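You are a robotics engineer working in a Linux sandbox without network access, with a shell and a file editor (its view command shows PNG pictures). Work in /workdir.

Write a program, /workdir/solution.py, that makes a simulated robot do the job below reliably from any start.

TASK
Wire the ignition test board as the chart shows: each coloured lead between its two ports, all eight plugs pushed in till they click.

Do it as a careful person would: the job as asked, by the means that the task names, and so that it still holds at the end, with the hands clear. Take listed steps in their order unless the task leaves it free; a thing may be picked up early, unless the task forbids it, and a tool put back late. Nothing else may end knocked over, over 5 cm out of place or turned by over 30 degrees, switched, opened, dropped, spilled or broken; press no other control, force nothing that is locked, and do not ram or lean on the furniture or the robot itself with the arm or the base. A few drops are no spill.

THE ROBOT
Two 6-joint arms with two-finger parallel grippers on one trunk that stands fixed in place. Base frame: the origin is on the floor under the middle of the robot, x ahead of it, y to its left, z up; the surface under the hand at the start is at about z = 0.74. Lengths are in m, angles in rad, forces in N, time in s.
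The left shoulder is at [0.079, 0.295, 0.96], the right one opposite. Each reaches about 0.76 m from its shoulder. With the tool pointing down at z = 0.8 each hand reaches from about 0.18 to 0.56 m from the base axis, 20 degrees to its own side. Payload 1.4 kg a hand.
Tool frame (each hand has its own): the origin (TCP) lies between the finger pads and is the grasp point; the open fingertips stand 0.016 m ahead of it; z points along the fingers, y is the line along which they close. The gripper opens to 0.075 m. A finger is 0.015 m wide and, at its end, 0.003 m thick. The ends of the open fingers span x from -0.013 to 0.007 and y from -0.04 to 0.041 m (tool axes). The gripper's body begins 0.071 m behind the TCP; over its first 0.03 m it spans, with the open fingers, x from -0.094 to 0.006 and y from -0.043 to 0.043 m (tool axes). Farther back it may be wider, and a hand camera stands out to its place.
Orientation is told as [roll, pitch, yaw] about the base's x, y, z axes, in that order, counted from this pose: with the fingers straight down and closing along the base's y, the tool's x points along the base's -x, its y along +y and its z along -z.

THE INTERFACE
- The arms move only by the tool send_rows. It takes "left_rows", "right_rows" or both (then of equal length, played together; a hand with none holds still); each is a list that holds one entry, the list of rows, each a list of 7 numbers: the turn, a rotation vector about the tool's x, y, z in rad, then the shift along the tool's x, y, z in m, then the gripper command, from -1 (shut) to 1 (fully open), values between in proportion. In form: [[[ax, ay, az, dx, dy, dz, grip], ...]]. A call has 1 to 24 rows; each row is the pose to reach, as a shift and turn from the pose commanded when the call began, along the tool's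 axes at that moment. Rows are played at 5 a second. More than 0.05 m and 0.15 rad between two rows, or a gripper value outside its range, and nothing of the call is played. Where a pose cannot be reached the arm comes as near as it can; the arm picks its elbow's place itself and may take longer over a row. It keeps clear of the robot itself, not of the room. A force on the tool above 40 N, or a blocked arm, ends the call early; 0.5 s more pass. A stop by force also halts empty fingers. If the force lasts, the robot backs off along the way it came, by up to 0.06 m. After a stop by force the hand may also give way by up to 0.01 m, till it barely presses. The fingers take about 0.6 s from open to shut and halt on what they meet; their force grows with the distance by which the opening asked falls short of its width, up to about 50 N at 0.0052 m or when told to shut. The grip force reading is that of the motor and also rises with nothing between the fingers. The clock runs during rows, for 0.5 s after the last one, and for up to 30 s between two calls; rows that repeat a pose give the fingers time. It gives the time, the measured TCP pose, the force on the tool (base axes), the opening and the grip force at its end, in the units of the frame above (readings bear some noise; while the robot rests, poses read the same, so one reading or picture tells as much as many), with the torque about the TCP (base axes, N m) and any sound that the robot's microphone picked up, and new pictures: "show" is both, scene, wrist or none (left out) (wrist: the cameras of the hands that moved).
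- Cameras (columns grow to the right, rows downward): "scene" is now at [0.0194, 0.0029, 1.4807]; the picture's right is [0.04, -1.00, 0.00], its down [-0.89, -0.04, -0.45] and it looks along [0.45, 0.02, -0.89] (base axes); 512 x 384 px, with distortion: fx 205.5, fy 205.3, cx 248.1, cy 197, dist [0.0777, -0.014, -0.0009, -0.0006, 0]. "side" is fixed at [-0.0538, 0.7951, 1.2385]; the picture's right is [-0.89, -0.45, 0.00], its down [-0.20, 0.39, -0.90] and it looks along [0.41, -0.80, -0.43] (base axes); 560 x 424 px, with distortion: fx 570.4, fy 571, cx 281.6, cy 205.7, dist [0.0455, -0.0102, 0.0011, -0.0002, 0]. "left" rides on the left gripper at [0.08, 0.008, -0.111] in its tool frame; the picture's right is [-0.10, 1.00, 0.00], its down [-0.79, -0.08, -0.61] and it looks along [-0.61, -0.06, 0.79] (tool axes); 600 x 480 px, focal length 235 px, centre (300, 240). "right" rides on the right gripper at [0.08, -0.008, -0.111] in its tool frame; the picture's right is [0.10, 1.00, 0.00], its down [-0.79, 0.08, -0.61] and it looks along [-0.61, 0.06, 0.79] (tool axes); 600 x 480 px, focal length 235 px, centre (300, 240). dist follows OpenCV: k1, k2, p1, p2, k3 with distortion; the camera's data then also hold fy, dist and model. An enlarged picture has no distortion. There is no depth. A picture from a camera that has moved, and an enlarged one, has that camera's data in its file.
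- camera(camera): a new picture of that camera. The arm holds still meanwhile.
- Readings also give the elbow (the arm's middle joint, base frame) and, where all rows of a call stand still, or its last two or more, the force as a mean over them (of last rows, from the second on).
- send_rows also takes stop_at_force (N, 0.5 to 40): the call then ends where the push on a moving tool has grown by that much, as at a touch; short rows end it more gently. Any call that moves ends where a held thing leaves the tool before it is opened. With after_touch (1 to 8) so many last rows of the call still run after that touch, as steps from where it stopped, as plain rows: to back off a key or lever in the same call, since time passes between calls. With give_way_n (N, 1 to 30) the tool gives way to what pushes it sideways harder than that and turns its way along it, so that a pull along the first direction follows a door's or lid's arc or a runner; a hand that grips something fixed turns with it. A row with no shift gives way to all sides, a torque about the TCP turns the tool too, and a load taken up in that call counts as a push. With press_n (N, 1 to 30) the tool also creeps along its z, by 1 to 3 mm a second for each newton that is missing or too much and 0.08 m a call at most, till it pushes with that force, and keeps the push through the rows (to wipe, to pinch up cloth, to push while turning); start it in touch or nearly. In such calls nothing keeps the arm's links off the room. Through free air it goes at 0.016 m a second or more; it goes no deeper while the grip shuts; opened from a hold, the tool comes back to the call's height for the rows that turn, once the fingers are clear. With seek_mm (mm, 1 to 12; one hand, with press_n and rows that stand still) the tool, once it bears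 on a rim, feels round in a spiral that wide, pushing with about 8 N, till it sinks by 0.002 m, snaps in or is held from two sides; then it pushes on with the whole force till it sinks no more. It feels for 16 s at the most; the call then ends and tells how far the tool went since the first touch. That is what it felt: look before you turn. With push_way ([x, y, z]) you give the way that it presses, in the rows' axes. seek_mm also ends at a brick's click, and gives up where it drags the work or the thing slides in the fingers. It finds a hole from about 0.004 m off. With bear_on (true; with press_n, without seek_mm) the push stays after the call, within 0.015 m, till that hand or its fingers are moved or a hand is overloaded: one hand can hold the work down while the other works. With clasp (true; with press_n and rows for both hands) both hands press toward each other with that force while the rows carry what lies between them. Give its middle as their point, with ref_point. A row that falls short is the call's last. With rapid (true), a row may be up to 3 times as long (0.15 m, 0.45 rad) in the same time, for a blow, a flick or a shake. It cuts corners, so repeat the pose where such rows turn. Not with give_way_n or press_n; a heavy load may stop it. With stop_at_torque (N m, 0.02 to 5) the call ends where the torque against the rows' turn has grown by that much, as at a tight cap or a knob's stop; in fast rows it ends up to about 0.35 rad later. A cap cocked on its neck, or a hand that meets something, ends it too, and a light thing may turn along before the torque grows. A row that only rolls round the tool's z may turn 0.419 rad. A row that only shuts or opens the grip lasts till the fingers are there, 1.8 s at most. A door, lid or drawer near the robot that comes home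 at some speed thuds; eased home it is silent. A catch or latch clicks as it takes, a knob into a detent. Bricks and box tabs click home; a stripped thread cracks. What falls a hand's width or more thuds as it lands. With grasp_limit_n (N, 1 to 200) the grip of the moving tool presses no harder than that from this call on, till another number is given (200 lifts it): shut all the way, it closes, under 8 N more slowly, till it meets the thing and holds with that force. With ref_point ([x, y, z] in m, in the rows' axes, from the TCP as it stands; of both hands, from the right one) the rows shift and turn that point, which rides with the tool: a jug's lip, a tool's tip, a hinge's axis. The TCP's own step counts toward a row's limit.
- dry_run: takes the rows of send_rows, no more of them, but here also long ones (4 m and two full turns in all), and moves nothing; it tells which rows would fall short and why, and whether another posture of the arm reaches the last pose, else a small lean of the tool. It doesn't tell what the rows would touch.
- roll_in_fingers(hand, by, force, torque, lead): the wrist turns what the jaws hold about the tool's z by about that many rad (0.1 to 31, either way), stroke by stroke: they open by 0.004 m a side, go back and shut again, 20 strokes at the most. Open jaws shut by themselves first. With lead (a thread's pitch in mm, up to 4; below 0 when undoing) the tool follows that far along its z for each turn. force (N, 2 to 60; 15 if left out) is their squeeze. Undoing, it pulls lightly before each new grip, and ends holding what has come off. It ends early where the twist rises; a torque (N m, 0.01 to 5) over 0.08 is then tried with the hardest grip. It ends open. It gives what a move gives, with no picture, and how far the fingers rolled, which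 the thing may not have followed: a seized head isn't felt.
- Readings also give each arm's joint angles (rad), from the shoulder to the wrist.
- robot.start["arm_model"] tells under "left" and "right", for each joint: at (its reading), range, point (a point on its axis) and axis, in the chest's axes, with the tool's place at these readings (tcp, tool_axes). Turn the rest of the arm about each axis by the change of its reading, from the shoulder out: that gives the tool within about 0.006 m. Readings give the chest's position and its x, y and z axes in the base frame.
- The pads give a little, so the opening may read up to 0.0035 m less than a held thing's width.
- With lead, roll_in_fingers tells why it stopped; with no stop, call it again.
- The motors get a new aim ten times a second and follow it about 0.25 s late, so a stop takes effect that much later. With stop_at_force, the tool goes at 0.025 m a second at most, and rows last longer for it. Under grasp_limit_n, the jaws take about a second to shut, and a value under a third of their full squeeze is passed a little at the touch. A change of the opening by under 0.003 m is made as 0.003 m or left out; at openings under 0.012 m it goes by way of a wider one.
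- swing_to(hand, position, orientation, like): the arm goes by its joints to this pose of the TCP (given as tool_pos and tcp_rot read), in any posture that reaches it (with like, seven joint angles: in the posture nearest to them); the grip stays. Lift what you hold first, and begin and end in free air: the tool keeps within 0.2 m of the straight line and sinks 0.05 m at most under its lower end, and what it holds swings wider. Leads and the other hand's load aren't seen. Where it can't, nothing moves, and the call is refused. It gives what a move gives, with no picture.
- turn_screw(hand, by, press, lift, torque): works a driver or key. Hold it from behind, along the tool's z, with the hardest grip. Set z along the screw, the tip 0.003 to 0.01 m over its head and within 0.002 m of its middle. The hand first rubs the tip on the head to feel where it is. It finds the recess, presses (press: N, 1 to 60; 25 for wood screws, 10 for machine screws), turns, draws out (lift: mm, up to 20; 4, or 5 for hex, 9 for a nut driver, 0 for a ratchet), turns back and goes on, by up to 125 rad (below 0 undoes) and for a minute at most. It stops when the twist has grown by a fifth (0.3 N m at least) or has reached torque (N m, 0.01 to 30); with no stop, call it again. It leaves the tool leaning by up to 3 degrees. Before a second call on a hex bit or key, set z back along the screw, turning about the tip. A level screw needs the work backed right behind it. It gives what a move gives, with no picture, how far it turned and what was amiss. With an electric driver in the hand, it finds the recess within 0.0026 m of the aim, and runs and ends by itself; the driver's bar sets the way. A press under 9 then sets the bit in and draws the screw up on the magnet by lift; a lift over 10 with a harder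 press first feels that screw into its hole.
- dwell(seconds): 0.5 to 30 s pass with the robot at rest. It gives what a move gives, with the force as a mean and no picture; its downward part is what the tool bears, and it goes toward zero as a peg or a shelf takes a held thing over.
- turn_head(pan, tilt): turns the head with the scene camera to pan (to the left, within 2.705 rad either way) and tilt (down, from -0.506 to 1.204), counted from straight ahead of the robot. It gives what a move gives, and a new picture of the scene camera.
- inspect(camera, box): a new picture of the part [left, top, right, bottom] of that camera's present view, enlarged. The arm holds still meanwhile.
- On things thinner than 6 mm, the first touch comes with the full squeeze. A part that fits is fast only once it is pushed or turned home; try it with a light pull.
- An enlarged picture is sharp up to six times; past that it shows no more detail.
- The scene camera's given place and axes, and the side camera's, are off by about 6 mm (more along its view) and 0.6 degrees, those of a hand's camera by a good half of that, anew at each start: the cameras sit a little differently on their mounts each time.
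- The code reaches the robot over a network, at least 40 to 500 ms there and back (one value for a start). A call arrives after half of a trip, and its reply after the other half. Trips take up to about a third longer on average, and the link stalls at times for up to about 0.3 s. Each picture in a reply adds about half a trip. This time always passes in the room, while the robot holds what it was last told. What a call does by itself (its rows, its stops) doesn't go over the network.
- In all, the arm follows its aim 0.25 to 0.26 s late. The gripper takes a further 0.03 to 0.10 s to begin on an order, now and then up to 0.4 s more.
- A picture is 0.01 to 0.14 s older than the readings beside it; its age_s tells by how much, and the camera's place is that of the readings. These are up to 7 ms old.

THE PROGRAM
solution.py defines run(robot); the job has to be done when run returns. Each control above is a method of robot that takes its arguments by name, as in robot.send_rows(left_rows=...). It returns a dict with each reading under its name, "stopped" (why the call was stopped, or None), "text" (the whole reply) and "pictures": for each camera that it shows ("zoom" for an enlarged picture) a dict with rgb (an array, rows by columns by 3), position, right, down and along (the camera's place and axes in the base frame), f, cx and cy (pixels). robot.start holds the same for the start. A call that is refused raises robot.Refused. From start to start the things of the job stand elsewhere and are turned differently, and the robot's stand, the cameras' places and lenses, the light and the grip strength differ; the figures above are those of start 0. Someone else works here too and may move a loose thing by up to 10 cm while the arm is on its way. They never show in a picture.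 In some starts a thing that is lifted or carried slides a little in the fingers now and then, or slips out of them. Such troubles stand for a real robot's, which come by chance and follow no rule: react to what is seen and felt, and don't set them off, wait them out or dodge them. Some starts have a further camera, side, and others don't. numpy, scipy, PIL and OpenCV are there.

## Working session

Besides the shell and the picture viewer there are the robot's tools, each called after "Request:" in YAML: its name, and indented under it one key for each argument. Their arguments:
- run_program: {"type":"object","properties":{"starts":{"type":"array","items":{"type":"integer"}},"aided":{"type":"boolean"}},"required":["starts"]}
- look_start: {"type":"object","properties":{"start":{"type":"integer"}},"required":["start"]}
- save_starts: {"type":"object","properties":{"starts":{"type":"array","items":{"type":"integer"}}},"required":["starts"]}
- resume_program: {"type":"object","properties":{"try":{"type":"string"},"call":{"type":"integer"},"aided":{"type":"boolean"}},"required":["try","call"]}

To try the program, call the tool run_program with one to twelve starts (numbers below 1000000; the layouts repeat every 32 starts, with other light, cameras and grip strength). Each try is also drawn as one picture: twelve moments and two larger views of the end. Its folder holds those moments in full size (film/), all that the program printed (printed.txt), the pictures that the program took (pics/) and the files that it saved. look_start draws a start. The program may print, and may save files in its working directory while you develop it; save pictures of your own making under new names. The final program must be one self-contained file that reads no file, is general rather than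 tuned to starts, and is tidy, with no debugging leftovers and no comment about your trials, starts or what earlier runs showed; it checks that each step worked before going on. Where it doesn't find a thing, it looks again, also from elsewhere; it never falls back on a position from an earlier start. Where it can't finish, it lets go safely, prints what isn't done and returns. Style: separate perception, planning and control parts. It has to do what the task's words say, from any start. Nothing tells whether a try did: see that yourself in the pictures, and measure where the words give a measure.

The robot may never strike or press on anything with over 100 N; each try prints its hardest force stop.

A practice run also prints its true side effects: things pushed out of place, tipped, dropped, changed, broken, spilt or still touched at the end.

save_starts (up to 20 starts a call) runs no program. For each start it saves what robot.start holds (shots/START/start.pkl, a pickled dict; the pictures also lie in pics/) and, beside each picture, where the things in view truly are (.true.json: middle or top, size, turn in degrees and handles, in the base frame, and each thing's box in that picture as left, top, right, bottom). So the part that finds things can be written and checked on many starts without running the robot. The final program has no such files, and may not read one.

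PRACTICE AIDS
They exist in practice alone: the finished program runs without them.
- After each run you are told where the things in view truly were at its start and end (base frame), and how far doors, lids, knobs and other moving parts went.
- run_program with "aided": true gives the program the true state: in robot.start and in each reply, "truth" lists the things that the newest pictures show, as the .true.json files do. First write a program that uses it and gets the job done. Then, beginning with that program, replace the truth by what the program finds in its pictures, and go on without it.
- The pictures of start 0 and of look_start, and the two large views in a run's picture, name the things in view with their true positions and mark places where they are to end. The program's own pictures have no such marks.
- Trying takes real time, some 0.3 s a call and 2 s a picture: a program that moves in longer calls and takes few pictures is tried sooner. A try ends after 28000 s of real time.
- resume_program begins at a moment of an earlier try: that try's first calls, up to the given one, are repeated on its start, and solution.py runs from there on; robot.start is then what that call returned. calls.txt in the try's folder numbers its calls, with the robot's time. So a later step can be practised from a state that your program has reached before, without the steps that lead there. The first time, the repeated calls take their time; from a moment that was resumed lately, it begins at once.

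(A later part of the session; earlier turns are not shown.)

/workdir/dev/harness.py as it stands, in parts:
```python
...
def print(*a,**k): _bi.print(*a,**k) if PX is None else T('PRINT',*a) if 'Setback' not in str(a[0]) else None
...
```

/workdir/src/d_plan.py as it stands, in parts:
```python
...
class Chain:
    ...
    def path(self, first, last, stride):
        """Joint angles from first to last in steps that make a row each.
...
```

Request:
run_program:
  starts: [384,385,386,387,388,389,390,391,392,393,394,395]
  aided: false

```text
start 384: the program ran to its end; ended at 388 s after 317 calls; force stops 0; side effects: none; picture: runs/064_start384/film.png
truly, at the start (base frame, m): red lead middle [0.265, 0.031, 0.742]; red bullet plug middle [0.245, 0.229, 0.746], turned 7.0 degrees; red bullet plug middle [0.285, -0.167, 0.746], turned -174.0 degrees; white lead middle [0.289, 0.057, 0.743]; white bullet plug middle [0.285, 0.215, 0.746], turned 178.0 degrees; white bullet plug middle [0.311, -0.1, 0.746], turned 13.0 degrees; yellow lead middle [0.316, 0.042, 0.742]; yellow bullet plug middle [0.312, 0.241, 0.746], turned 155.0 degrees; yellow bullet plug middle [0.321, -0.156, 0.746], turned 179.0 degrees; green lead middle [0.344, 0.08, 0.742]; green bullet plug middle [0.347, 0.239, 0.746], turned 0.0 degrees; green bullet plug middle [0.341, -0.079, 0.746], turned 13.0 degrees; countershaft middle [0.45, 0.395, 0.795], turned 90.0 degrees; case dowel middle [0.34, 0.4, 0.754], turned 90.0 degrees; thrust washer middle [0.282, 0.4, 0.748], turned 90.0 degrees; shift drum middle [0.4, 0.445, 0.791], turned 90.0 degrees
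truly, at the end (base frame, m): red lead middle [0.459, 0.192, 0.881]; red bullet plug middle [0.433, 0.288, 0.786], turned 164.0 degrees; red bullet plug middle [0.433, 0.103, 0.786], turned -23.0 degrees; white lead middle [0.446, 0.165, 0.872]; white bullet plug middle [0.433, 0.212, 0.786], turned 164.0 degrees; white bullet plug middle [0.433, 0.141, 0.786], turned -18.0 degrees; yellow lead middle [0.439, -0.065, 0.886]; yellow bullet plug middle [0.433, 0.027, 0.786], turned 179.0 degrees; yellow bullet plug middle [0.433, -0.157, 0.786], turned -11.0 degrees; green lead middle [0.436, -0.043, 0.876]; green bullet plug middle [0.433, -0.011, 0.786], turned -141.0 degrees; green bullet plug middle [0.433, -0.08, 0.786], turned 16.0 degrees; shift drum middle [0.4, 0.445, 0.791], turned 90.0 degrees; countershaft middle [0.45, 0.395, 0.795], turned 90.0 degrees; case dowel middle [0.34, 0.45, 0.754], turned 90.0 degrees; blue work t-shirt middle [0.418, -0.357, 0.783], its own corners (two of the hem, then the upper outer ends) [[0.535, -0.391, 0.742], [0.465, -0.25, 0.742], [0.414, -0.279, 0.749], [0.443, -0.399, 0.741]], the middle of its top edge [0.351, -0.253, 0.745], 12% lying open
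All eight plugs have clicked into their ports.

start 385: the program ran to its end; ended at 846 s after 603 calls; force stops 0; side effects: none; picture: runs/064_start385/film.png
truly, at the start (base frame, m): red lead middle [0.332, 0.042, 0.742]; red bullet plug middle [0.334, 0.241, 0.746], turned 8.0 degrees; red bullet plug middle [0.33, -0.157, 0.746], turned 179.0 degrees; white lead middle [0.383, -0.002, 0.742]; white bullet plug middle [0.374, 0.157, 0.746], turned -178.0 degrees; white bullet plug middle [0.393, -0.161, 0.746], turned 11.0 degrees; yellow lead middle [0.411, -0.03, 0.742]; yellow bullet plug middle [0.408, 0.169, 0.746], turned 179.0 degrees; yellow bullet plug middle [0.416, -0.229, 0.746], turned 162.0 degrees; green lead middle [0.457, 0.069, 0.742]; green bullet plug middle [0.461, 0.228, 0.746], turned 0.0 degrees; green bullet plug middle [0.453, -0.09, 0.746], turned 10.0 degrees; thrust washer middle [0.382, 0.35, 0.748], turned 90.0 degrees; case dowel middle [0.44, 0.35, 0.754], turned 90.0 degrees; thrust washer middle [0.382, 0.4, 0.748], turned 90.0 degrees; countershaft middle [0.55, 0.345, 0.795], turned 90.0 degrees
truly, at the end (base frame, m): red lead middle [0.547, 0.139, 0.885]; red bullet plug middle [0.533, 0.238, 0.786], turned 175.0 degrees; red bullet plug middle [0.533, 0.053, 0.786], turned -79.0 degrees; white lead middle [0.541, 0.12, 0.874]; white bullet plug middle [0.533, 0.162, 0.786], turned 178.0 degrees; white bullet plug middle [0.533, 0.091, 0.786], turned -29.0 degrees; yellow lead middle [0.551, -0.106, 0.882]; yellow bullet plug middle [0.533, -0.023, 0.786], turned -102.0 degrees; yellow bullet plug middle [0.533, -0.207, 0.786], turned -2.0 degrees; green lead middle [0.545, -0.085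, 0.873]; green bullet plug middle [0.533, -0.061, 0.786], turned -105.0 degrees; green bullet plug middle [0.533, -0.13, 0.786], turned 19.0 degrees; shift drum middle [0.5, 0.395, 0.791], turned 90.0 degrees; thrust washer middle [0.382, 0.4, 0.748], turned 90.0 degrees; case dowel middle [0.44, 0.4, 0.754], turned 90.0 degrees; thrust washer middle [0.382, 0.35, 0.748], turned 90.0 degrees
Setback: lost sight of the white plug
All eight plugs have clicked into their ports.

start 386: the program ran to its end; ended at 678 s after 396 calls; force stops 0; side effects: none; picture: runs/064_start386/film.png
truly, at the start (base frame, m): red lead middle [0.363, 0.132, 0.742]; red bullet plug middle [0.39, 0.329, 0.746], turned -5.0 degrees; red bullet plug middle [0.336, -0.065, 0.746], turned 170.0 degrees; white lead middle [0.356, 0.012, 0.747]; white bullet plug middle [0.324, 0.167, 0.746], turned -170.0 degrees; white bullet plug middle [0.392, -0.143, 0.746], turned 19.0 degrees; yellow lead middle [0.407, 0.105, 0.744]; yellow bullet plug middle [0.427, 0.302, 0.746], turned 177.0 degrees; yellow bullet plug middle [0.347, -0.082, 0.746], turned -18.0 degrees; green lead middle [0.446, -0.021, 0.742]; green bullet plug middle [0.453, 0.138, 0.746], turned -1.0 degrees; green bullet plug middle [0.439, -0.18, 0.746], turned 9.0 degrees; thrust washer middle [0.382, 0.4, 0.748], turned 90.0 degrees; case dowel middle [0.44, 0.4, 0.754], turned 90.0 degrees; thrust washer middle [0.382, 0.45, 0.748], turned 90.0 degrees; countershaft middle [0.55, 0.395, 0.795], turned 90.0 degrees
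truly, at the end (base frame, m): red lead middle [0.544, 0.189, 0.885]; red bullet plug middle [0.533, 0.288, 0.786], turned -177.0 degrees; red bullet plug middle [0.533, 0.103, 0.786], turned -70.0 degrees; white lead middle [0.539, 0.172, 0.873]; white bullet plug middle [0.533, 0.212, 0.786], turned -67.0 degrees; white bullet plug middle [0.533, 0.141, 0.786], turned -109.0 degrees; yellow lead middle [0.551, -0.056, 0.88]; yellow bullet plug middle [0.533, 0.027, 0.786], turned -54.0 degrees; yellow bullet plug middle [0.533, -0.157, 0.786], turned -23.0 degrees; green lead middle [0.543, -0.035, 0.873]; green bullet plug middle [0.533, -0.011, 0.786], turned -100.0 degrees; green bullet plug middle [0.533, -0.08, 0.786], turned 16.0 degrees; shift drum middle [0.5, 0.445, 0.791], turned 90.0 degrees; thrust washer middle [0.382, 0.45, 0.748], turned 90.0 degrees; thrust washer middle [0.382, 0.4, 0.748], turned 90.0 degrees; case dowel middle [0.44, 0.45, 0.754], turned 90.0 degrees
All eight plugs have clicked into their ports.

start 387: the program ran to its end; ended at 615 s after 466 calls; force stops 0; side effects: none; picture: runs/064_start387/film.png
truly, at the start (base frame, m): red lead middle [0.241, 0.077, 0.742]; red bullet plug middle [0.244, 0.276, 0.746], turned 7.0 degrees; red bullet plug middle [0.237, -0.122, 0.746], turned 178.0 degrees; white lead middle [0.284, -0.036, 0.742]; white bullet plug middle [0.279, 0.123, 0.746], turned -180.0 degrees; white bullet plug middle [0.289, -0.195, 0.746], turned 9.0 degrees; yellow lead middle [0.328, 0.003, 0.742]; yellow bullet plug middle [0.329, 0.202, 0.746], turned 177.0 degrees; yellow bullet plug middle [0.327, -0.196, 0.746], turned 161.0 degrees; green lead middle [0.36, 0.035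, 0.742]; green bullet plug middle [0.366, 0.194, 0.746], turned -1.0 degrees; green bullet plug middle [0.354, -0.124, 0.746], turned 10.0 degrees; countershaft middle [0.45, 0.345, 0.795], turned 90.0 degrees; case dowel middle [0.34, 0.35, 0.754], turned 90.0 degrees; thrust washer middle [0.282, 0.35, 0.748], turned 90.0 degrees; shift drum middle [0.4, 0.395, 0.791], turned 90.0 degrees
truly, at the end (base frame, m): red lead middle [0.454, 0.139, 0.884]; red bullet plug middle [0.433, 0.238, 0.786], turned 149.0 degrees; red bullet plug middle [0.433, 0.053, 0.786], turned -14.0 degrees; white lead middle [0.447, 0.114, 0.872]; white bullet plug middle [0.433, 0.162, 0.786], turned 147.0 degrees; white bullet plug middle [0.433, 0.091, 0.786], turned -22.0 degrees; yellow lead middle [0.451, -0.11, 0.884]; yellow bullet plug middle [0.433, -0.023, 0.786], turned -133.0 degrees; yellow bullet plug middle [0.433, -0.207, 0.786], turned 33.0 degrees; green lead middle [0.439, -0.09, 0.875]; green bullet plug middle [0.433, -0.061, 0.786], turned -81.0 degrees; green bullet plug middle [0.433, -0.13, 0.786], turned 5.0 degrees; shift drum middle [0.4, 0.395, 0.791], turned 90.0 degrees; blue work t-shirt middle [0.419, -0.407, 0.783], its own corners (two of the hem, then the upper outer ends) [[0.535, -0.441, 0.742], [0.465, -0.299, 0.742], [0.414, -0.329, 0.749], [0.443, -0.449, 0.741]], the middle of its top edge [0.351, -0.303, 0.745], 12% lying open; case dowel middle [0.34, 0.4, 0.754], turned 90.0 degrees; countershaft middle [0.45, 0.345, 0.795], turned 90.0 degrees
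All eight plugs have clicked into their ports.

start 388: the program ran to its end; ended at 605 s after 423 calls; force stops 0; side effects: none; picture: runs/064_start388/film.png
truly, at the start (base frame, m): red lead middle [0.332, -0.077, 0.742]; red bullet plug middle [0.335, 0.122, 0.746], turned 8.0 degrees; red bullet plug middle [0.329, -0.276, 0.746], turned 178.0 degrees; white lead middle [0.389, 0.016, 0.742]; white bullet plug middle [0.371, 0.174, 0.746], turned -175.0 degrees; white bullet plug middle [0.405, -0.142, 0.746], turned 180.0 degrees; yellow lead middle [0.424, -0.015, 0.742]; yellow bullet plug middle [0.445, 0.183, 0.746], turned 169.0 degrees; yellow bullet plug middle [0.401, -0.213, 0.746], turned 170.0 degrees; green lead middle [0.447, -0.048, 0.742]; green bullet plug middle [0.452, 0.111, 0.746], turned 0.0 degrees; green bullet plug middle [0.442, -0.207, 0.746], turned 13.0 degrees; thrust washer middle [0.382, 0.3, 0.748], turned 90.0 degrees; case dowel middle [0.44, 0.3, 0.754], turned 90.0 degrees; thrust washer middle [0.382, 0.35, 0.748], turned 90.0 degrees; countershaft middle [0.55, 0.295, 0.795], turned 90.0 degrees
truly, at the end (base frame, m): red lead middle [0.548, 0.089, 0.885]; red bullet plug middle [0.533, 0.188, 0.786], turned 180.0 degrees; red bullet plug middle [0.533, 0.003, 0.786], turned -77.0 degrees; white lead middle [0.542, 0.067, 0.873]; white bullet plug middle [0.533, 0.112, 0.786], turned 176.0 degrees; white bullet plug middle [0.533, 0.041, 0.786], turned -35.0 degrees; yellow lead middle [0.548, -0.155, 0.882]; yellow bullet plug middle [0.533, -0.073, 0.786], turned -97.0 degrees; yellow bullet plug middle [0.533, -0.257, 0.786], turned -3.0 degrees; green lead middle [0.543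, -0.137, 0.874]; green bullet plug middle [0.533, -0.111, 0.786], turned -110.0 degrees; green bullet plug middle [0.533, -0.18, 0.786], turned -2.0 degrees; blue work t-shirt middle [0.518, -0.457, 0.783], its own corners (two of the hem, then the upper outer ends) [[0.635, -0.491, 0.742], [0.565, -0.35, 0.742], [0.514, -0.379, 0.749], [0.543, -0.499, 0.741]], the middle of its top edge [0.451, -0.353, 0.745], 12% lying open; purple marked gear middle [0.37, 0.56, 0.748], turned 90.0 degrees; thrust washer middle [0.382, 0.35, 0.748], turned 90.0 degrees; shift drum middle [0.5, 0.345, 0.791], turned 90.0 degrees
All eight plugs have clicked into their ports.

start 389: the program ran to its end; ended at 670 s after 578 calls; force stops 1, the hardest at 40 N; side effects: none; picture: runs/064_start389/film.png
truly, at the start (base frame, m): red lead middle [0.294, 0.104, 0.742]; red bullet plug middle [0.3, 0.303, 0.746], turned 7.0 degrees; red bullet plug middle [0.288, -0.095, 0.746], turned 178.0 degrees; white lead middle [0.338, 0.021, 0.742]; white bullet plug middle [0.335, 0.179, 0.746], turned 180.0 degrees; white bullet plug middle [0.341, -0.138, 0.746], turned 9.0 degrees; yellow lead middle [0.378, 0.059, 0.742]; yellow bullet plug middle [0.378, 0.258, 0.746], turned 178.0 degrees; yellow bullet plug middle [0.378, -0.14, 0.746], turned 160.0 degrees; green lead middle [0.408, 0.11, 0.742]; green bullet plug middle [0.416, 0.269, 0.746], turned -1.0 degrees; green bullet plug middle [0.401, -0.048, 0.746], turned 9.0 degrees; thrust washer middle [0.332, 0.4, 0.748], turned 90.0 degrees; case dowel middle [0.39, 0.4, 0.754], turned 90.0 degrees; countershaft middle [0.5, 0.395, 0.795], turned 90.0 degrees; shift drum middle [0.45, 0.445,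 0.791], turned 90.0 degrees
truly, at the end (base frame, m): red lead middle [0.489, 0.189, 0.886]; red bullet plug middle [0.483, 0.288, 0.786], turned 177.0 degrees; red bullet plug middle [0.483, 0.103, 0.786], turned -124.0 degrees; white lead middle [0.491, 0.168, 0.873]; white bullet plug middle [0.483, 0.212, 0.786], turned 179.0 degrees; white bullet plug middle [0.483, 0.141, 0.786], turned -68.0 degrees; yellow lead middle [0.499, -0.063, 0.885]; yellow bullet plug middle [0.483, 0.027, 0.786], turned 151.0 degrees; yellow bullet plug middle [0.483, -0.157, 0.786], turned 12.0 degrees; green lead middle [0.481, -0.047, 0.872]; green bullet plug middle [0.483, -0.08, 0.786], turned -100.0 degrees; green bullet plug middle [0.483, -0.011, 0.786], turned -44.0 degrees; shift drum middle [0.45, 0.445, 0.791], turned 90.0 degrees; case dowel middle [0.39, 0.45, 0.754], turned 90.0 degrees; thrust washer middle [0.332, 0.45, 0.748], turned 90.0 degrees; countershaft middle [0.5, 0.395, 0.795], turned 90.0 degrees
All eight plugs have clicked into their ports.

start 390: the program ran to its end; ended at 499 s after 412 calls; force stops 0; side effects: none; picture: runs/064_start390/film.png
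truly, at the start (base frame, m): red lead middle [0.324, 0.007, 0.742]; red bullet plug middle [0.343, 0.206, 0.746], turned 1.0 degrees; red bullet plug middle [0.306, -0.191, 0.746], turned 174.0 degrees; white lead middle [0.331, -0.098, 0.743]; white bullet plug middle [0.314, 0.059, 0.746], turned -172.0 degrees; white bullet plug middle [0.324, -0.257, 0.746], turned -4.0 degrees; yellow lead middle [0.371, -0.072, 0.742]; yellow bullet plug middle [0.348, 0.125, 0.746], turned 18.0 degrees; yellow bullet plug middle [0.36, -0.27, 0.746], turned 124.0 degrees; green lead middle [0.381, -0.027, 0.744]; green bullet plug middle [0.392, 0.131, 0.746], turned 173.0 degrees; green bullet plug middle [0.355, -0.183, 0.746], turned -9.0 degrees; thrust washer middle [0.332, 0.3, 0.748], turned 90.0 degrees; case dowel middle [0.39, 0.3, 0.754], turned 90.0 degrees; countershaft middle [0.5, 0.295, 0.795], turned 90.0 degrees; shift drum middle [0.45, 0.345, 0.791], turned 90.0 degrees
truly, at the end (base frame, m): red lead middle [0.49, 0.087, 0.885]; red bullet plug middle [0.483, 0.188, 0.786], turned 176.0 degrees; red bullet plug middle [0.483, 0.003, 0.786], turned -120.0 degrees; white lead middle [0.491, 0.065, 0.872]; white bullet plug middle [0.483, 0.112, 0.786], turned -170.0 degrees; white bullet plug middle [0.483, 0.041, 0.786], turned -121.0 degrees; yellow lead middle [0.5, -0.157, 0.882]; yellow bullet plug middle [0.483, -0.073, 0.786], turned -101.0 degrees; yellow bullet plug middle [0.483, -0.257, 0.786], turned -3.0 degrees; green lead middle [0.498, -0.146, 0.874]; green bullet plug middle [0.483, -0.111, 0.786], turned -147.0 degrees; green bullet plug middle [0.483, -0.18, 0.786], turned -23.0 degrees; blue work t-shirt middle [0.468, -0.457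, 0.783], its own corners (two of the hem, then the upper outer ends) [[0.585, -0.491, 0.742], [0.515, -0.35, 0.742], [0.464, -0.379, 0.749], [0.493, -0.499, 0.741]], the middle of its top edge [0.401, -0.353, 0.745], 12% lying open; shift drum middle [0.45, 0.345, 0.791], turned 90.0 degrees; purple marked gear middle [0.32, 0.56, 0.748], turned 90.0 degrees; case dowel middle [0.39, 0.35, 0.754], turned 90.0 degrees
All eight plugs have clicked into their ports.

start 391: the program ran to its end; ended at 654 s after 393 calls; force stops 0; side effects: none; picture: runs/064_start391/film.png
truly, at the start (base frame, m): red lead middle [0.276, 0.105, 0.742]; red bullet plug middle [0.278, 0.304, 0.746], turned 174.0 degrees; red bullet plug middle [0.274, -0.094, 0.746], turned 178.0 degrees; white lead middle [0.309, 0.061, 0.743]; white bullet plug middle [0.288, 0.219, 0.746], turned -173.0 degrees; white bullet plug middle [0.335, -0.095, 0.746], turned 10.0 degrees; yellow lead middle [0.359, 0.081, 0.742]; yellow bullet plug middle [0.337, 0.279, 0.746], turned -175.0 degrees; yellow bullet plug middle [0.369, -0.117, 0.746], turned 106.0 degrees; green lead middle [0.408, 0.01, 0.742]; green bullet plug middle [0.411, 0.169, 0.746], turned 0.0 degrees; green bullet plug middle [0.405, -0.149, 0.746], turned 11.0 degrees; thrust washer middle [0.332, 0.4, 0.748], turned 90.0 degrees; case dowel middle [0.39, 0.4, 0.754], turned 90.0 degrees; countershaft middle [0.5, 0.395, 0.795], turned 90.0 degrees; shift drum middle [0.45, 0.445, 0.791], turned 90.0 degrees
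truly, at the end (base frame, m): red lead middle [0.487, 0.193, 0.886]; red bullet plug middle [0.483, 0.288, 0.786], turned 175.0 degrees; red bullet plug middle [0.483, 0.103, 0.786], turned -68.0 degrees; white lead middle [0.487, 0.173, 0.874]; white bullet plug middle [0.483, 0.212, 0.786], turned -158.0 degrees; white bullet plug middle [0.483, 0.141, 0.786], turned -55.0 degrees; yellow lead middle [0.488, -0.036, 0.861]; yellow bullet plug middle [0.483, 0.027, 0.786], turned -90.0 degrees; yellow bullet plug middle [0.483, -0.157, 0.786], turned -1.0 degrees; green lead middle [0.498, -0.042, 0.874]; green bullet plug middle [0.483, -0.011, 0.786], turned -118.0 degrees; green bullet plug middle [0.483, -0.08, 0.786], turned 15.0 degrees; shift drum middle [0.45, 0.445, 0.791], turned 90.0 degrees; case dowel middle [0.39, 0.45, 0.754], turned 90.0 degrees; thrust washer middle [0.332, 0.45, 0.748], turned 90.0 degrees; case dowel middle [0.39, 0.4, 0.754], turned 90.0 degrees
All eight plugs have clicked into their ports.

start 392: the program ran to its end; ended at 568 s after 442 calls; force stops 0; side effects: none; picture: runs/064_start392/film.png
truly, at the start (base frame, m): red lead middle [0.238, 0.089, 0.743]; red bullet plug middle [0.272, 0.285, 0.746], turned 169.0 degrees; red bullet plug middle [0.226, -0.108, 0.746], turned 5.0 degrees; white lead middle [0.242, 0.066, 0.746]; white bullet plug middle [0.22, 0.223, 0.746], turned -167.0 degrees; white bullet plug middle [0.24, -0.092, 0.746], turned -3.0 degrees; yellow lead middle [0.283, 0.042, 0.742]; yellow bullet plug middle [0.291, 0.241, 0.746], turned 172.0 degrees; yellow bullet plug middle [0.274, -0.156, 0.746], turned 172.0 degrees; green lead middle [0.334, 0.021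, 0.742]; green bullet plug middle [0.338, 0.18, 0.746], turned 0.0 degrees; green bullet plug middle [0.331, -0.137, 0.746], turned 10.0 degrees; countershaft middle [0.45, 0.395, 0.795], turned 90.0 degrees; case dowel middle [0.34, 0.4, 0.754], turned 90.0 degrees; shift drum middle [0.4, 0.445, 0.791], turned 90.0 degrees; thrust washer middle [0.282, 0.4, 0.748], turned 90.0 degrees
truly, at the end (base frame, m): red lead middle [0.453, 0.19, 0.883]; red bullet plug middle [0.433, 0.288, 0.786], turned 178.0 degrees; red bullet plug middle [0.433, 0.103, 0.786], turned -54.0 degrees; white lead middle [0.443, 0.168, 0.871]; white bullet plug middle [0.433, 0.212, 0.786], turned -59.0 degrees; white bullet plug middle [0.433, 0.141, 0.786], turned -149.0 degrees; yellow lead middle [0.451, -0.057, 0.884]; yellow bullet plug middle [0.433, 0.027, 0.786], turned -169.0 degrees; yellow bullet plug middle [0.433, -0.157, 0.786], turned 38.0 degrees; green lead middle [0.446, -0.036, 0.873]; green bullet plug middle [0.433, -0.011, 0.786], turned -102.0 degrees; green bullet plug middle [0.433, -0.08, 0.786], turned 19.0 degrees; shift drum middle [0.4, 0.445, 0.791], turned 90.0 degrees; countershaft middle [0.45, 0.395, 0.795], turned 90.0 degrees; case dowel middle [0.34, 0.45, 0.754], turned 90.0 degrees; case dowel middle [0.34, 0.4, 0.754], turned 90.0 degrees
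All eight plugs have clicked into their ports.

start 393: the program ran to its end; ended at 504 s after 374 calls; force stops 0; side effects: none; picture: runs/064_start393/film.png
truly, at the start (base frame, m): red lead middle [0.336, 0.005, 0.742]; red bullet plug middle [0.326, 0.204, 0.746], turned 11.0 degrees; red bullet plug middle [0.345, -0.194, 0.746], turned -178.0 degrees; white lead middle [0.384, 0.009, 0.744]; white bullet plug middle [0.383, 0.166, 0.746], turned 171.0 degrees; white bullet plug middle [0.423, -0.143, 0.746], turned 27.0 degrees; yellow lead middle [0.398, -0.081, 0.742]; yellow bullet plug middle [0.421, 0.116, 0.746], turned 7.0 degrees; yellow bullet plug middle [0.386, -0.279, 0.746], turned 5.0 degrees; green lead middle [0.452, -0.043, 0.742]; green bullet plug middle [0.456, 0.116, 0.746], turned 0.0 degrees; green bullet plug middle [0.449, -0.202, 0.746], turned 13.0 degrees; thrust washer middle [0.382, 0.3, 0.748], turned 90.0 degrees; case dowel middle [0.44, 0.3, 0.754], turned 90.0 degrees; thrust washer middle [0.382, 0.35, 0.748], turned 90.0 degrees; blue work t-shirt middle [0.518, -0.457, 0.783], its own corners (two of the hem, then the upper outer ends) [[0.635, -0.491, 0.742], [0.565, -0.35, 0.742], [0.514, -0.379, 0.749], [0.543, -0.499, 0.741]], the middle of its top edge [0.451, -0.353, 0.745], 12% lying open
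truly, at the end (base frame, m): red lead middle [0.545, 0.09, 0.885]; red bullet plug middle [0.533, 0.188, 0.786], turned -179.0 degrees; red bullet plug middle [0.533, 0.003, 0.786], turned -76.0 degrees; white lead middle [0.542, 0.07, 0.874]; white bullet plug middle [0.533, 0.112, 0.786], turned -157.0 degrees; white bullet plug middle [0.533, 0.041, 0.786], turned -39.0 degrees; yellow lead middle [0.548, -0.157, 0.883]; yellow bullet plug middle [0.533, -0.073, 0.786], turned -101.0 degrees; yellow bullet plug middle [0.533, -0.257, 0.786], turned 8.0 degrees; green lead middle [0.543, -0.137, 0.874]; green bullet plug middle [0.533, -0.111, 0.786], turned -111.0 degrees; green bullet plug middle [0.533, -0.18, 0.786], turned 6.0 degrees; thrust washer middle [0.382, 0.35, 0.748], turned 90.0 degrees; purple marked gear middle [0.37, 0.56, 0.748], turned 90.0 degrees; shift drum middle [0.5, 0.345, 0.791], turned 90.0 degrees; case dowel middle [0.44, 0.35, 0.754], turned 90.0 degrees
All eight plugs have clicked into their ports.

start 394: the program ran to its end; ended at 592 s after 385 calls; force stops 0; side effects: none; picture: runs/064_start394/film.png
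truly, at the start (base frame, m): red lead middle [0.284, -0.019, 0.742]; red bullet plug middle [0.284, 0.18, 0.746], turned 8.0 degrees; red bullet plug middle [0.283, -0.218, 0.746], turned 179.0 degrees; white lead middle [0.326, -0.029, 0.742]; white bullet plug middle [0.339, 0.129, 0.746], turned 174.0 degrees; white bullet plug middle [0.313, -0.188, 0.746], turned 3.0 degrees; yellow lead middle [0.364, -0.031, 0.742]; yellow bullet plug middle [0.37, 0.168, 0.746], turned 176.0 degrees; yellow bullet plug middle [0.358, -0.229, 0.746], turned 159.0 degrees; green lead middle [0.404, -0.01, 0.742]; green bullet plug middle [0.402, 0.149, 0.746], turned 2.0 degrees; green bullet plug middle [0.406, -0.169, 0.746], turned 12.0 degrees; thrust washer middle [0.332, 0.35, 0.748], turned 90.0 degrees; case dowel middle [0.39, 0.35, 0.754], turned 90.0 degrees; countershaft middle [0.5, 0.345, 0.795], turned 90.0 degrees; thrust washer middle [0.332, 0.4, 0.748], turned 90.0 degrees
truly, at the end (base frame, m): red lead middle [0.491, 0.138, 0.885]; red bullet plug middle [0.483, 0.238, 0.786], turned 172.0 degrees; red bullet plug middle [0.483, 0.053, 0.786], turned -97.0 degrees; white lead middle [0.489, 0.12, 0.874]; white bullet plug middle [0.483, 0.162, 0.786], turned -177.0 degrees; white bullet plug middle [0.483, 0.091, 0.786], turned -64.0 degrees; yellow lead middle [0.515, -0.105, 0.873]; yellow bullet plug middle [0.483, -0.023, 0.786], turned -101.0 degrees; yellow bullet plug middle [0.483, -0.207, 0.786], turned 0.0 degrees; green lead middle [0.489, -0.089, 0.875]; green bullet plug middle [0.483, -0.061, 0.786], turned -82.0 degrees; green bullet plug middle [0.483, -0.13, 0.786], turned 16.0 degrees; shift drum middle [0.45, 0.395, 0.791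], turned 90.0 degrees; blue work t-shirt middle [0.468, -0.407, 0.783], its own corners (two of the hem, then the upper outer ends) [[0.585, -0.441, 0.742], [0.515, -0.3, 0.742], [0.464, -0.329, 0.749], [0.493, -0.449, 0.741]], the middle of its top edge [0.401, -0.303, 0.745], 12% lying open; case dowel middle [0.39, 0.4, 0.754], turned 90.0 degrees; thrust washer middle [0.332, 0.4, 0.748], turned 90.0 degrees
All eight plugs have clicked into their ports.

start 395: the program ran to its end; ended at 543 s after 386 calls; force stops 0; side effects: none; picture: runs/064_start395/film.png
truly, at the start (base frame, m): red lead middle [0.285, 0.042, 0.742]; red bullet plug middle [0.296, 0.241, 0.746], turned 5.0 degrees; red bullet plug middle [0.274, -0.157, 0.746], turned 176.0 degrees; white lead middle [0.343, 0.102, 0.742]; white bullet plug middle [0.343, 0.261, 0.746], turned 178.0 degrees; white bullet plug middle [0.344, -0.057, 0.746], turned 9.0 degrees; yellow lead middle [0.384, 0.021, 0.742]; yellow bullet plug middle [0.375, 0.217, 0.746], turned 175.0 degrees; yellow bullet plug middle [0.427, -0.172, 0.746], turned -171.0 degrees; green lead middle [0.396, 0.018, 0.746]; green bullet plug middle [0.416, 0.176, 0.746], turned 176.0 degrees; green bullet plug middle [0.351, -0.134, 0.746], turned -18.0 degrees; thrust washer middle [0.332, 0.4, 0.748], turned 90.0 degrees; case dowel middle [0.39, 0.4, 0.754], turned 90.0 degrees; countershaft middle [0.5, 0.395, 0.795], turned 90.0 degrees; shift drum middle [0.45, 0.445, 0.791], turned 90.0 degrees
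truly, at the end (base frame, m): red lead middle [0.49, 0.188, 0.885]; red bullet plug middle [0.483, 0.288, 0.786], turned 175.0 degrees; red bullet plug middle [0.483, 0.103, 0.786], turned -119.0 degrees; white lead middle [0.487, 0.172, 0.875]; white bullet plug middle [0.483, 0.212, 0.786], turned 176.0 degrees; white bullet plug middle [0.483, 0.141, 0.786], turned -29.0 degrees; yellow lead middle [0.495, -0.056, 0.884]; yellow bullet plug middle [0.483, 0.027, 0.786], turned -88.0 degrees; yellow bullet plug middle [0.483, -0.157, 0.786], turned 27.0 degrees; green lead middle [0.486, -0.033, 0.873]; green bullet plug middle [0.483, -0.011, 0.786], turned -15.0 degrees; green bullet plug middle [0.483, -0.08, 0.786], turned -56.0 degrees; shift drum middle [0.45, 0.445, 0.791], turned 90.0 degrees; case dowel middle [0.39, 0.45, 0.754], turned 90.0 degrees; thrust washer middle [0.332, 0.45, 0.748], turned 90.0 degrees; blue work t-shirt middle [0.469, -0.357, 0.783], its own corners (two of the hem, then the upper outer ends) [[0.585, -0.391, 0.742], [0.515, -0.249, 0.742], [0.464, -0.279, 0.749], [0.493, -0.399, 0.741]], the middle of its top edge [0.401, -0.253, 0.745], 12% lying open
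All eight plugs have clicked into their ports.
```

View /workdir/runs/064_start389/film.png

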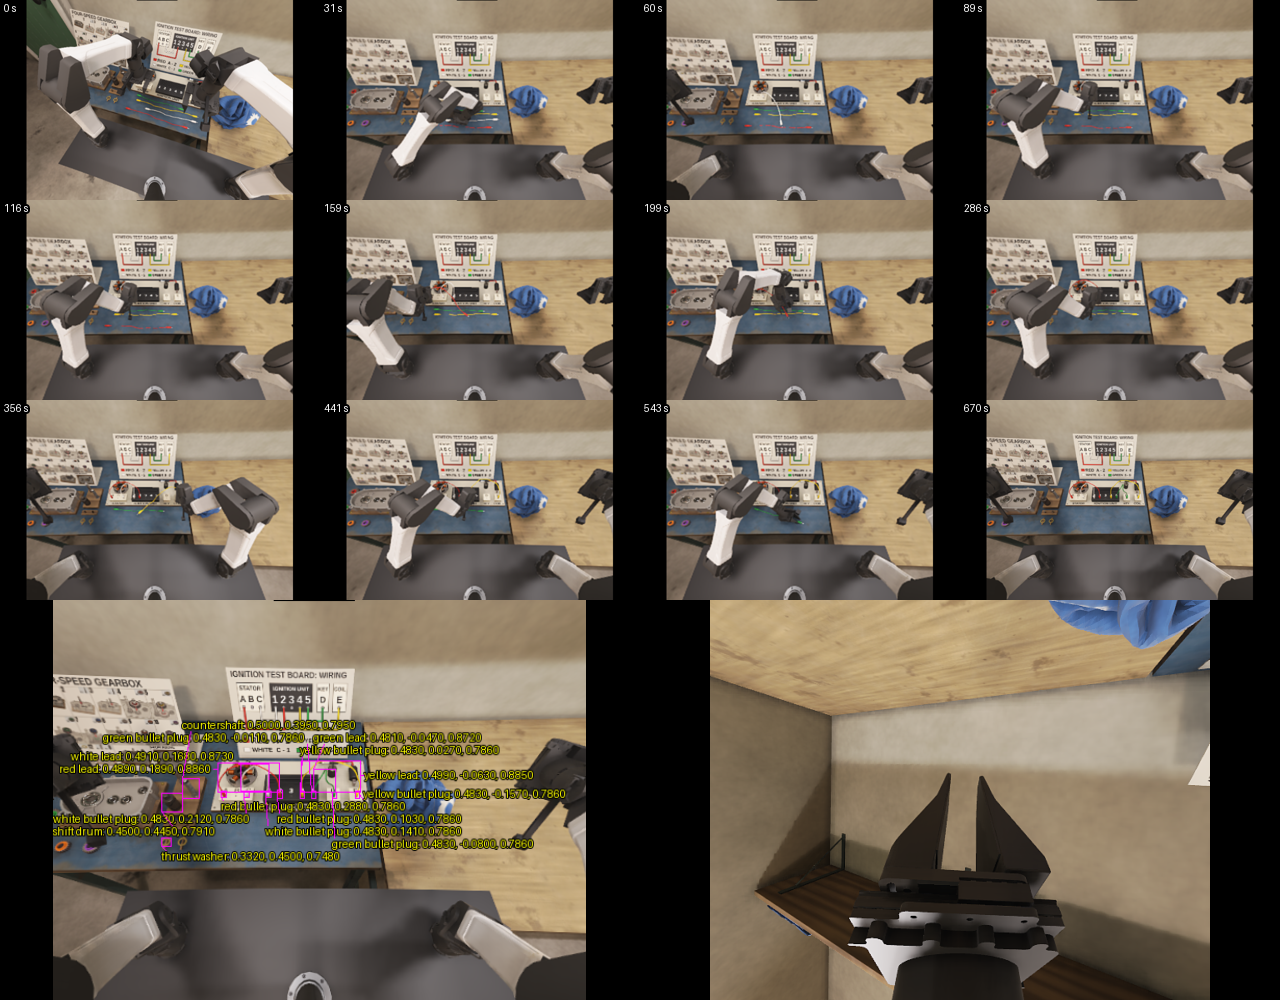

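View /workdir/runs/064_start391/film.png

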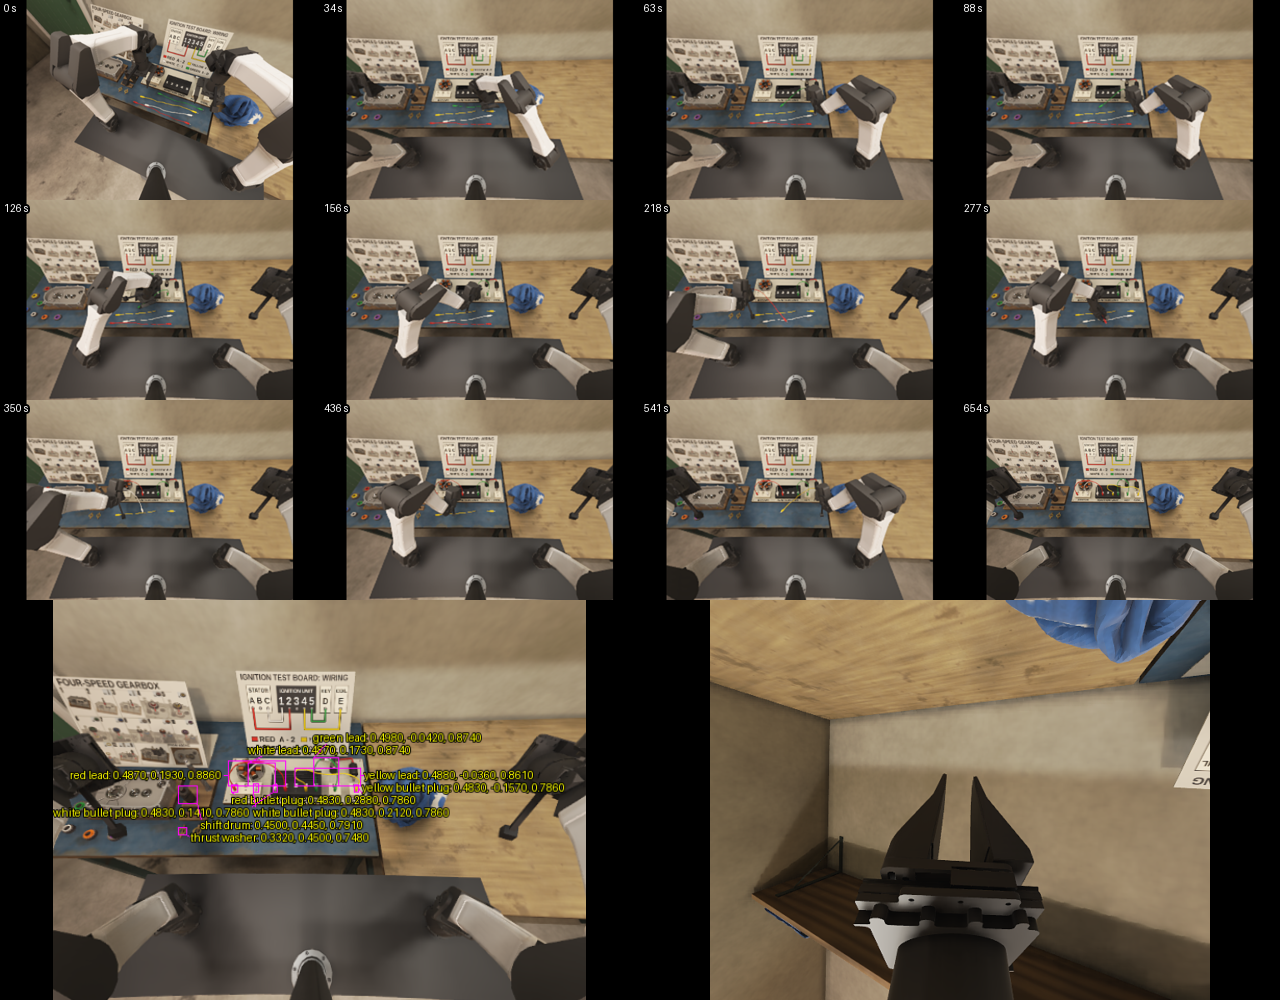

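```bash
cd /workdir && grep -n -i "force" runs/064_start389/calls.txt | grep -i "stop" | head; python3 dev/tr.py 064 | tail -40; python3 dev/pushstat.py 064
```

```text
[]Traceback (most recent call last):
  File "/workdir/dev/tr.py", line 6, in <module>
    for l in open(d+'/trace.txt'):
             ~~~~^^^^^^^^^^^^^^^^
FileNotFoundError: [Errno 2] No such file or directory: '/workdir/runs/064_start384/trace.txt'
```

```bash
cd /workdir && python3 - <<'E'
import glob,os
from PIL import Image
ims=[]
for s in range(384,396):
    fs=sorted(glob.glob(f'runs/064_start{s}/pics/*zoom*.png'))
    row=[Image.open(f).convert('RGB') for f in fs[-2:]]
    ims.append(row)
    print(s,[os.path.basename(f) for f in fs[-2:]],row[0].size)
w=400
h=int(ims[0][0].size[1]*w/ims[0][0].size[0])
sheet=Image.new('RGB',(w*4,h*6))
for i,row in enumerate(ims):
    for j,im in enumerate(row):
        sheet.paste(im.resize((w,h)),((i%2*2+j)*w,(i//2)*h))
sheet.save('dev/out.png');print(sheet.size)
E
head -5 runs/064_start389/calls.txt; grep -n -i -E "stopped|force|blocked" runs/064_start389/calls.txt | cut -c1-220 | head -10; ls runs/064_start389
```

```text
384 ['349_zoom.png', '350_zoom.png'] (512, 384)
385 ['651_zoom.png', '652_zoom.png'] (512, 384)
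386 ['438_zoom.png', '439_zoom.png'] (512, 384)
387 ['509_zoom.png', '510_zoom.png'] (512, 384)
388 ['464_zoom.png', '465_zoom.png'] (512, 384)
389 ['619_zoom.png', '620_zoom.png'] (512, 384)
390 ['448_zoom.png', '449_zoom.png'] (512, 384)
391 ['435_zoom.png', '436_zoom.png'] (512, 384)
392 ['481_zoom.png', '482_zoom.png'] (512, 384)
393 ['411_zoom.png', '412_zoom.png'] (512, 384)
394 ['427_zoom.png', '428_zoom.png'] (512, 384)
395 ['424_zoom.png', '425_zoom.png'] (512, 384)
(1600, 1800)
1 3.0 s send_rows
2 3.1 s inspect
3 4.5 s send_rows
4 4.5 s inspect
5 7.8 s send_rows
calls.txt
film
film.png
pics
printed.txt
solution.py
```

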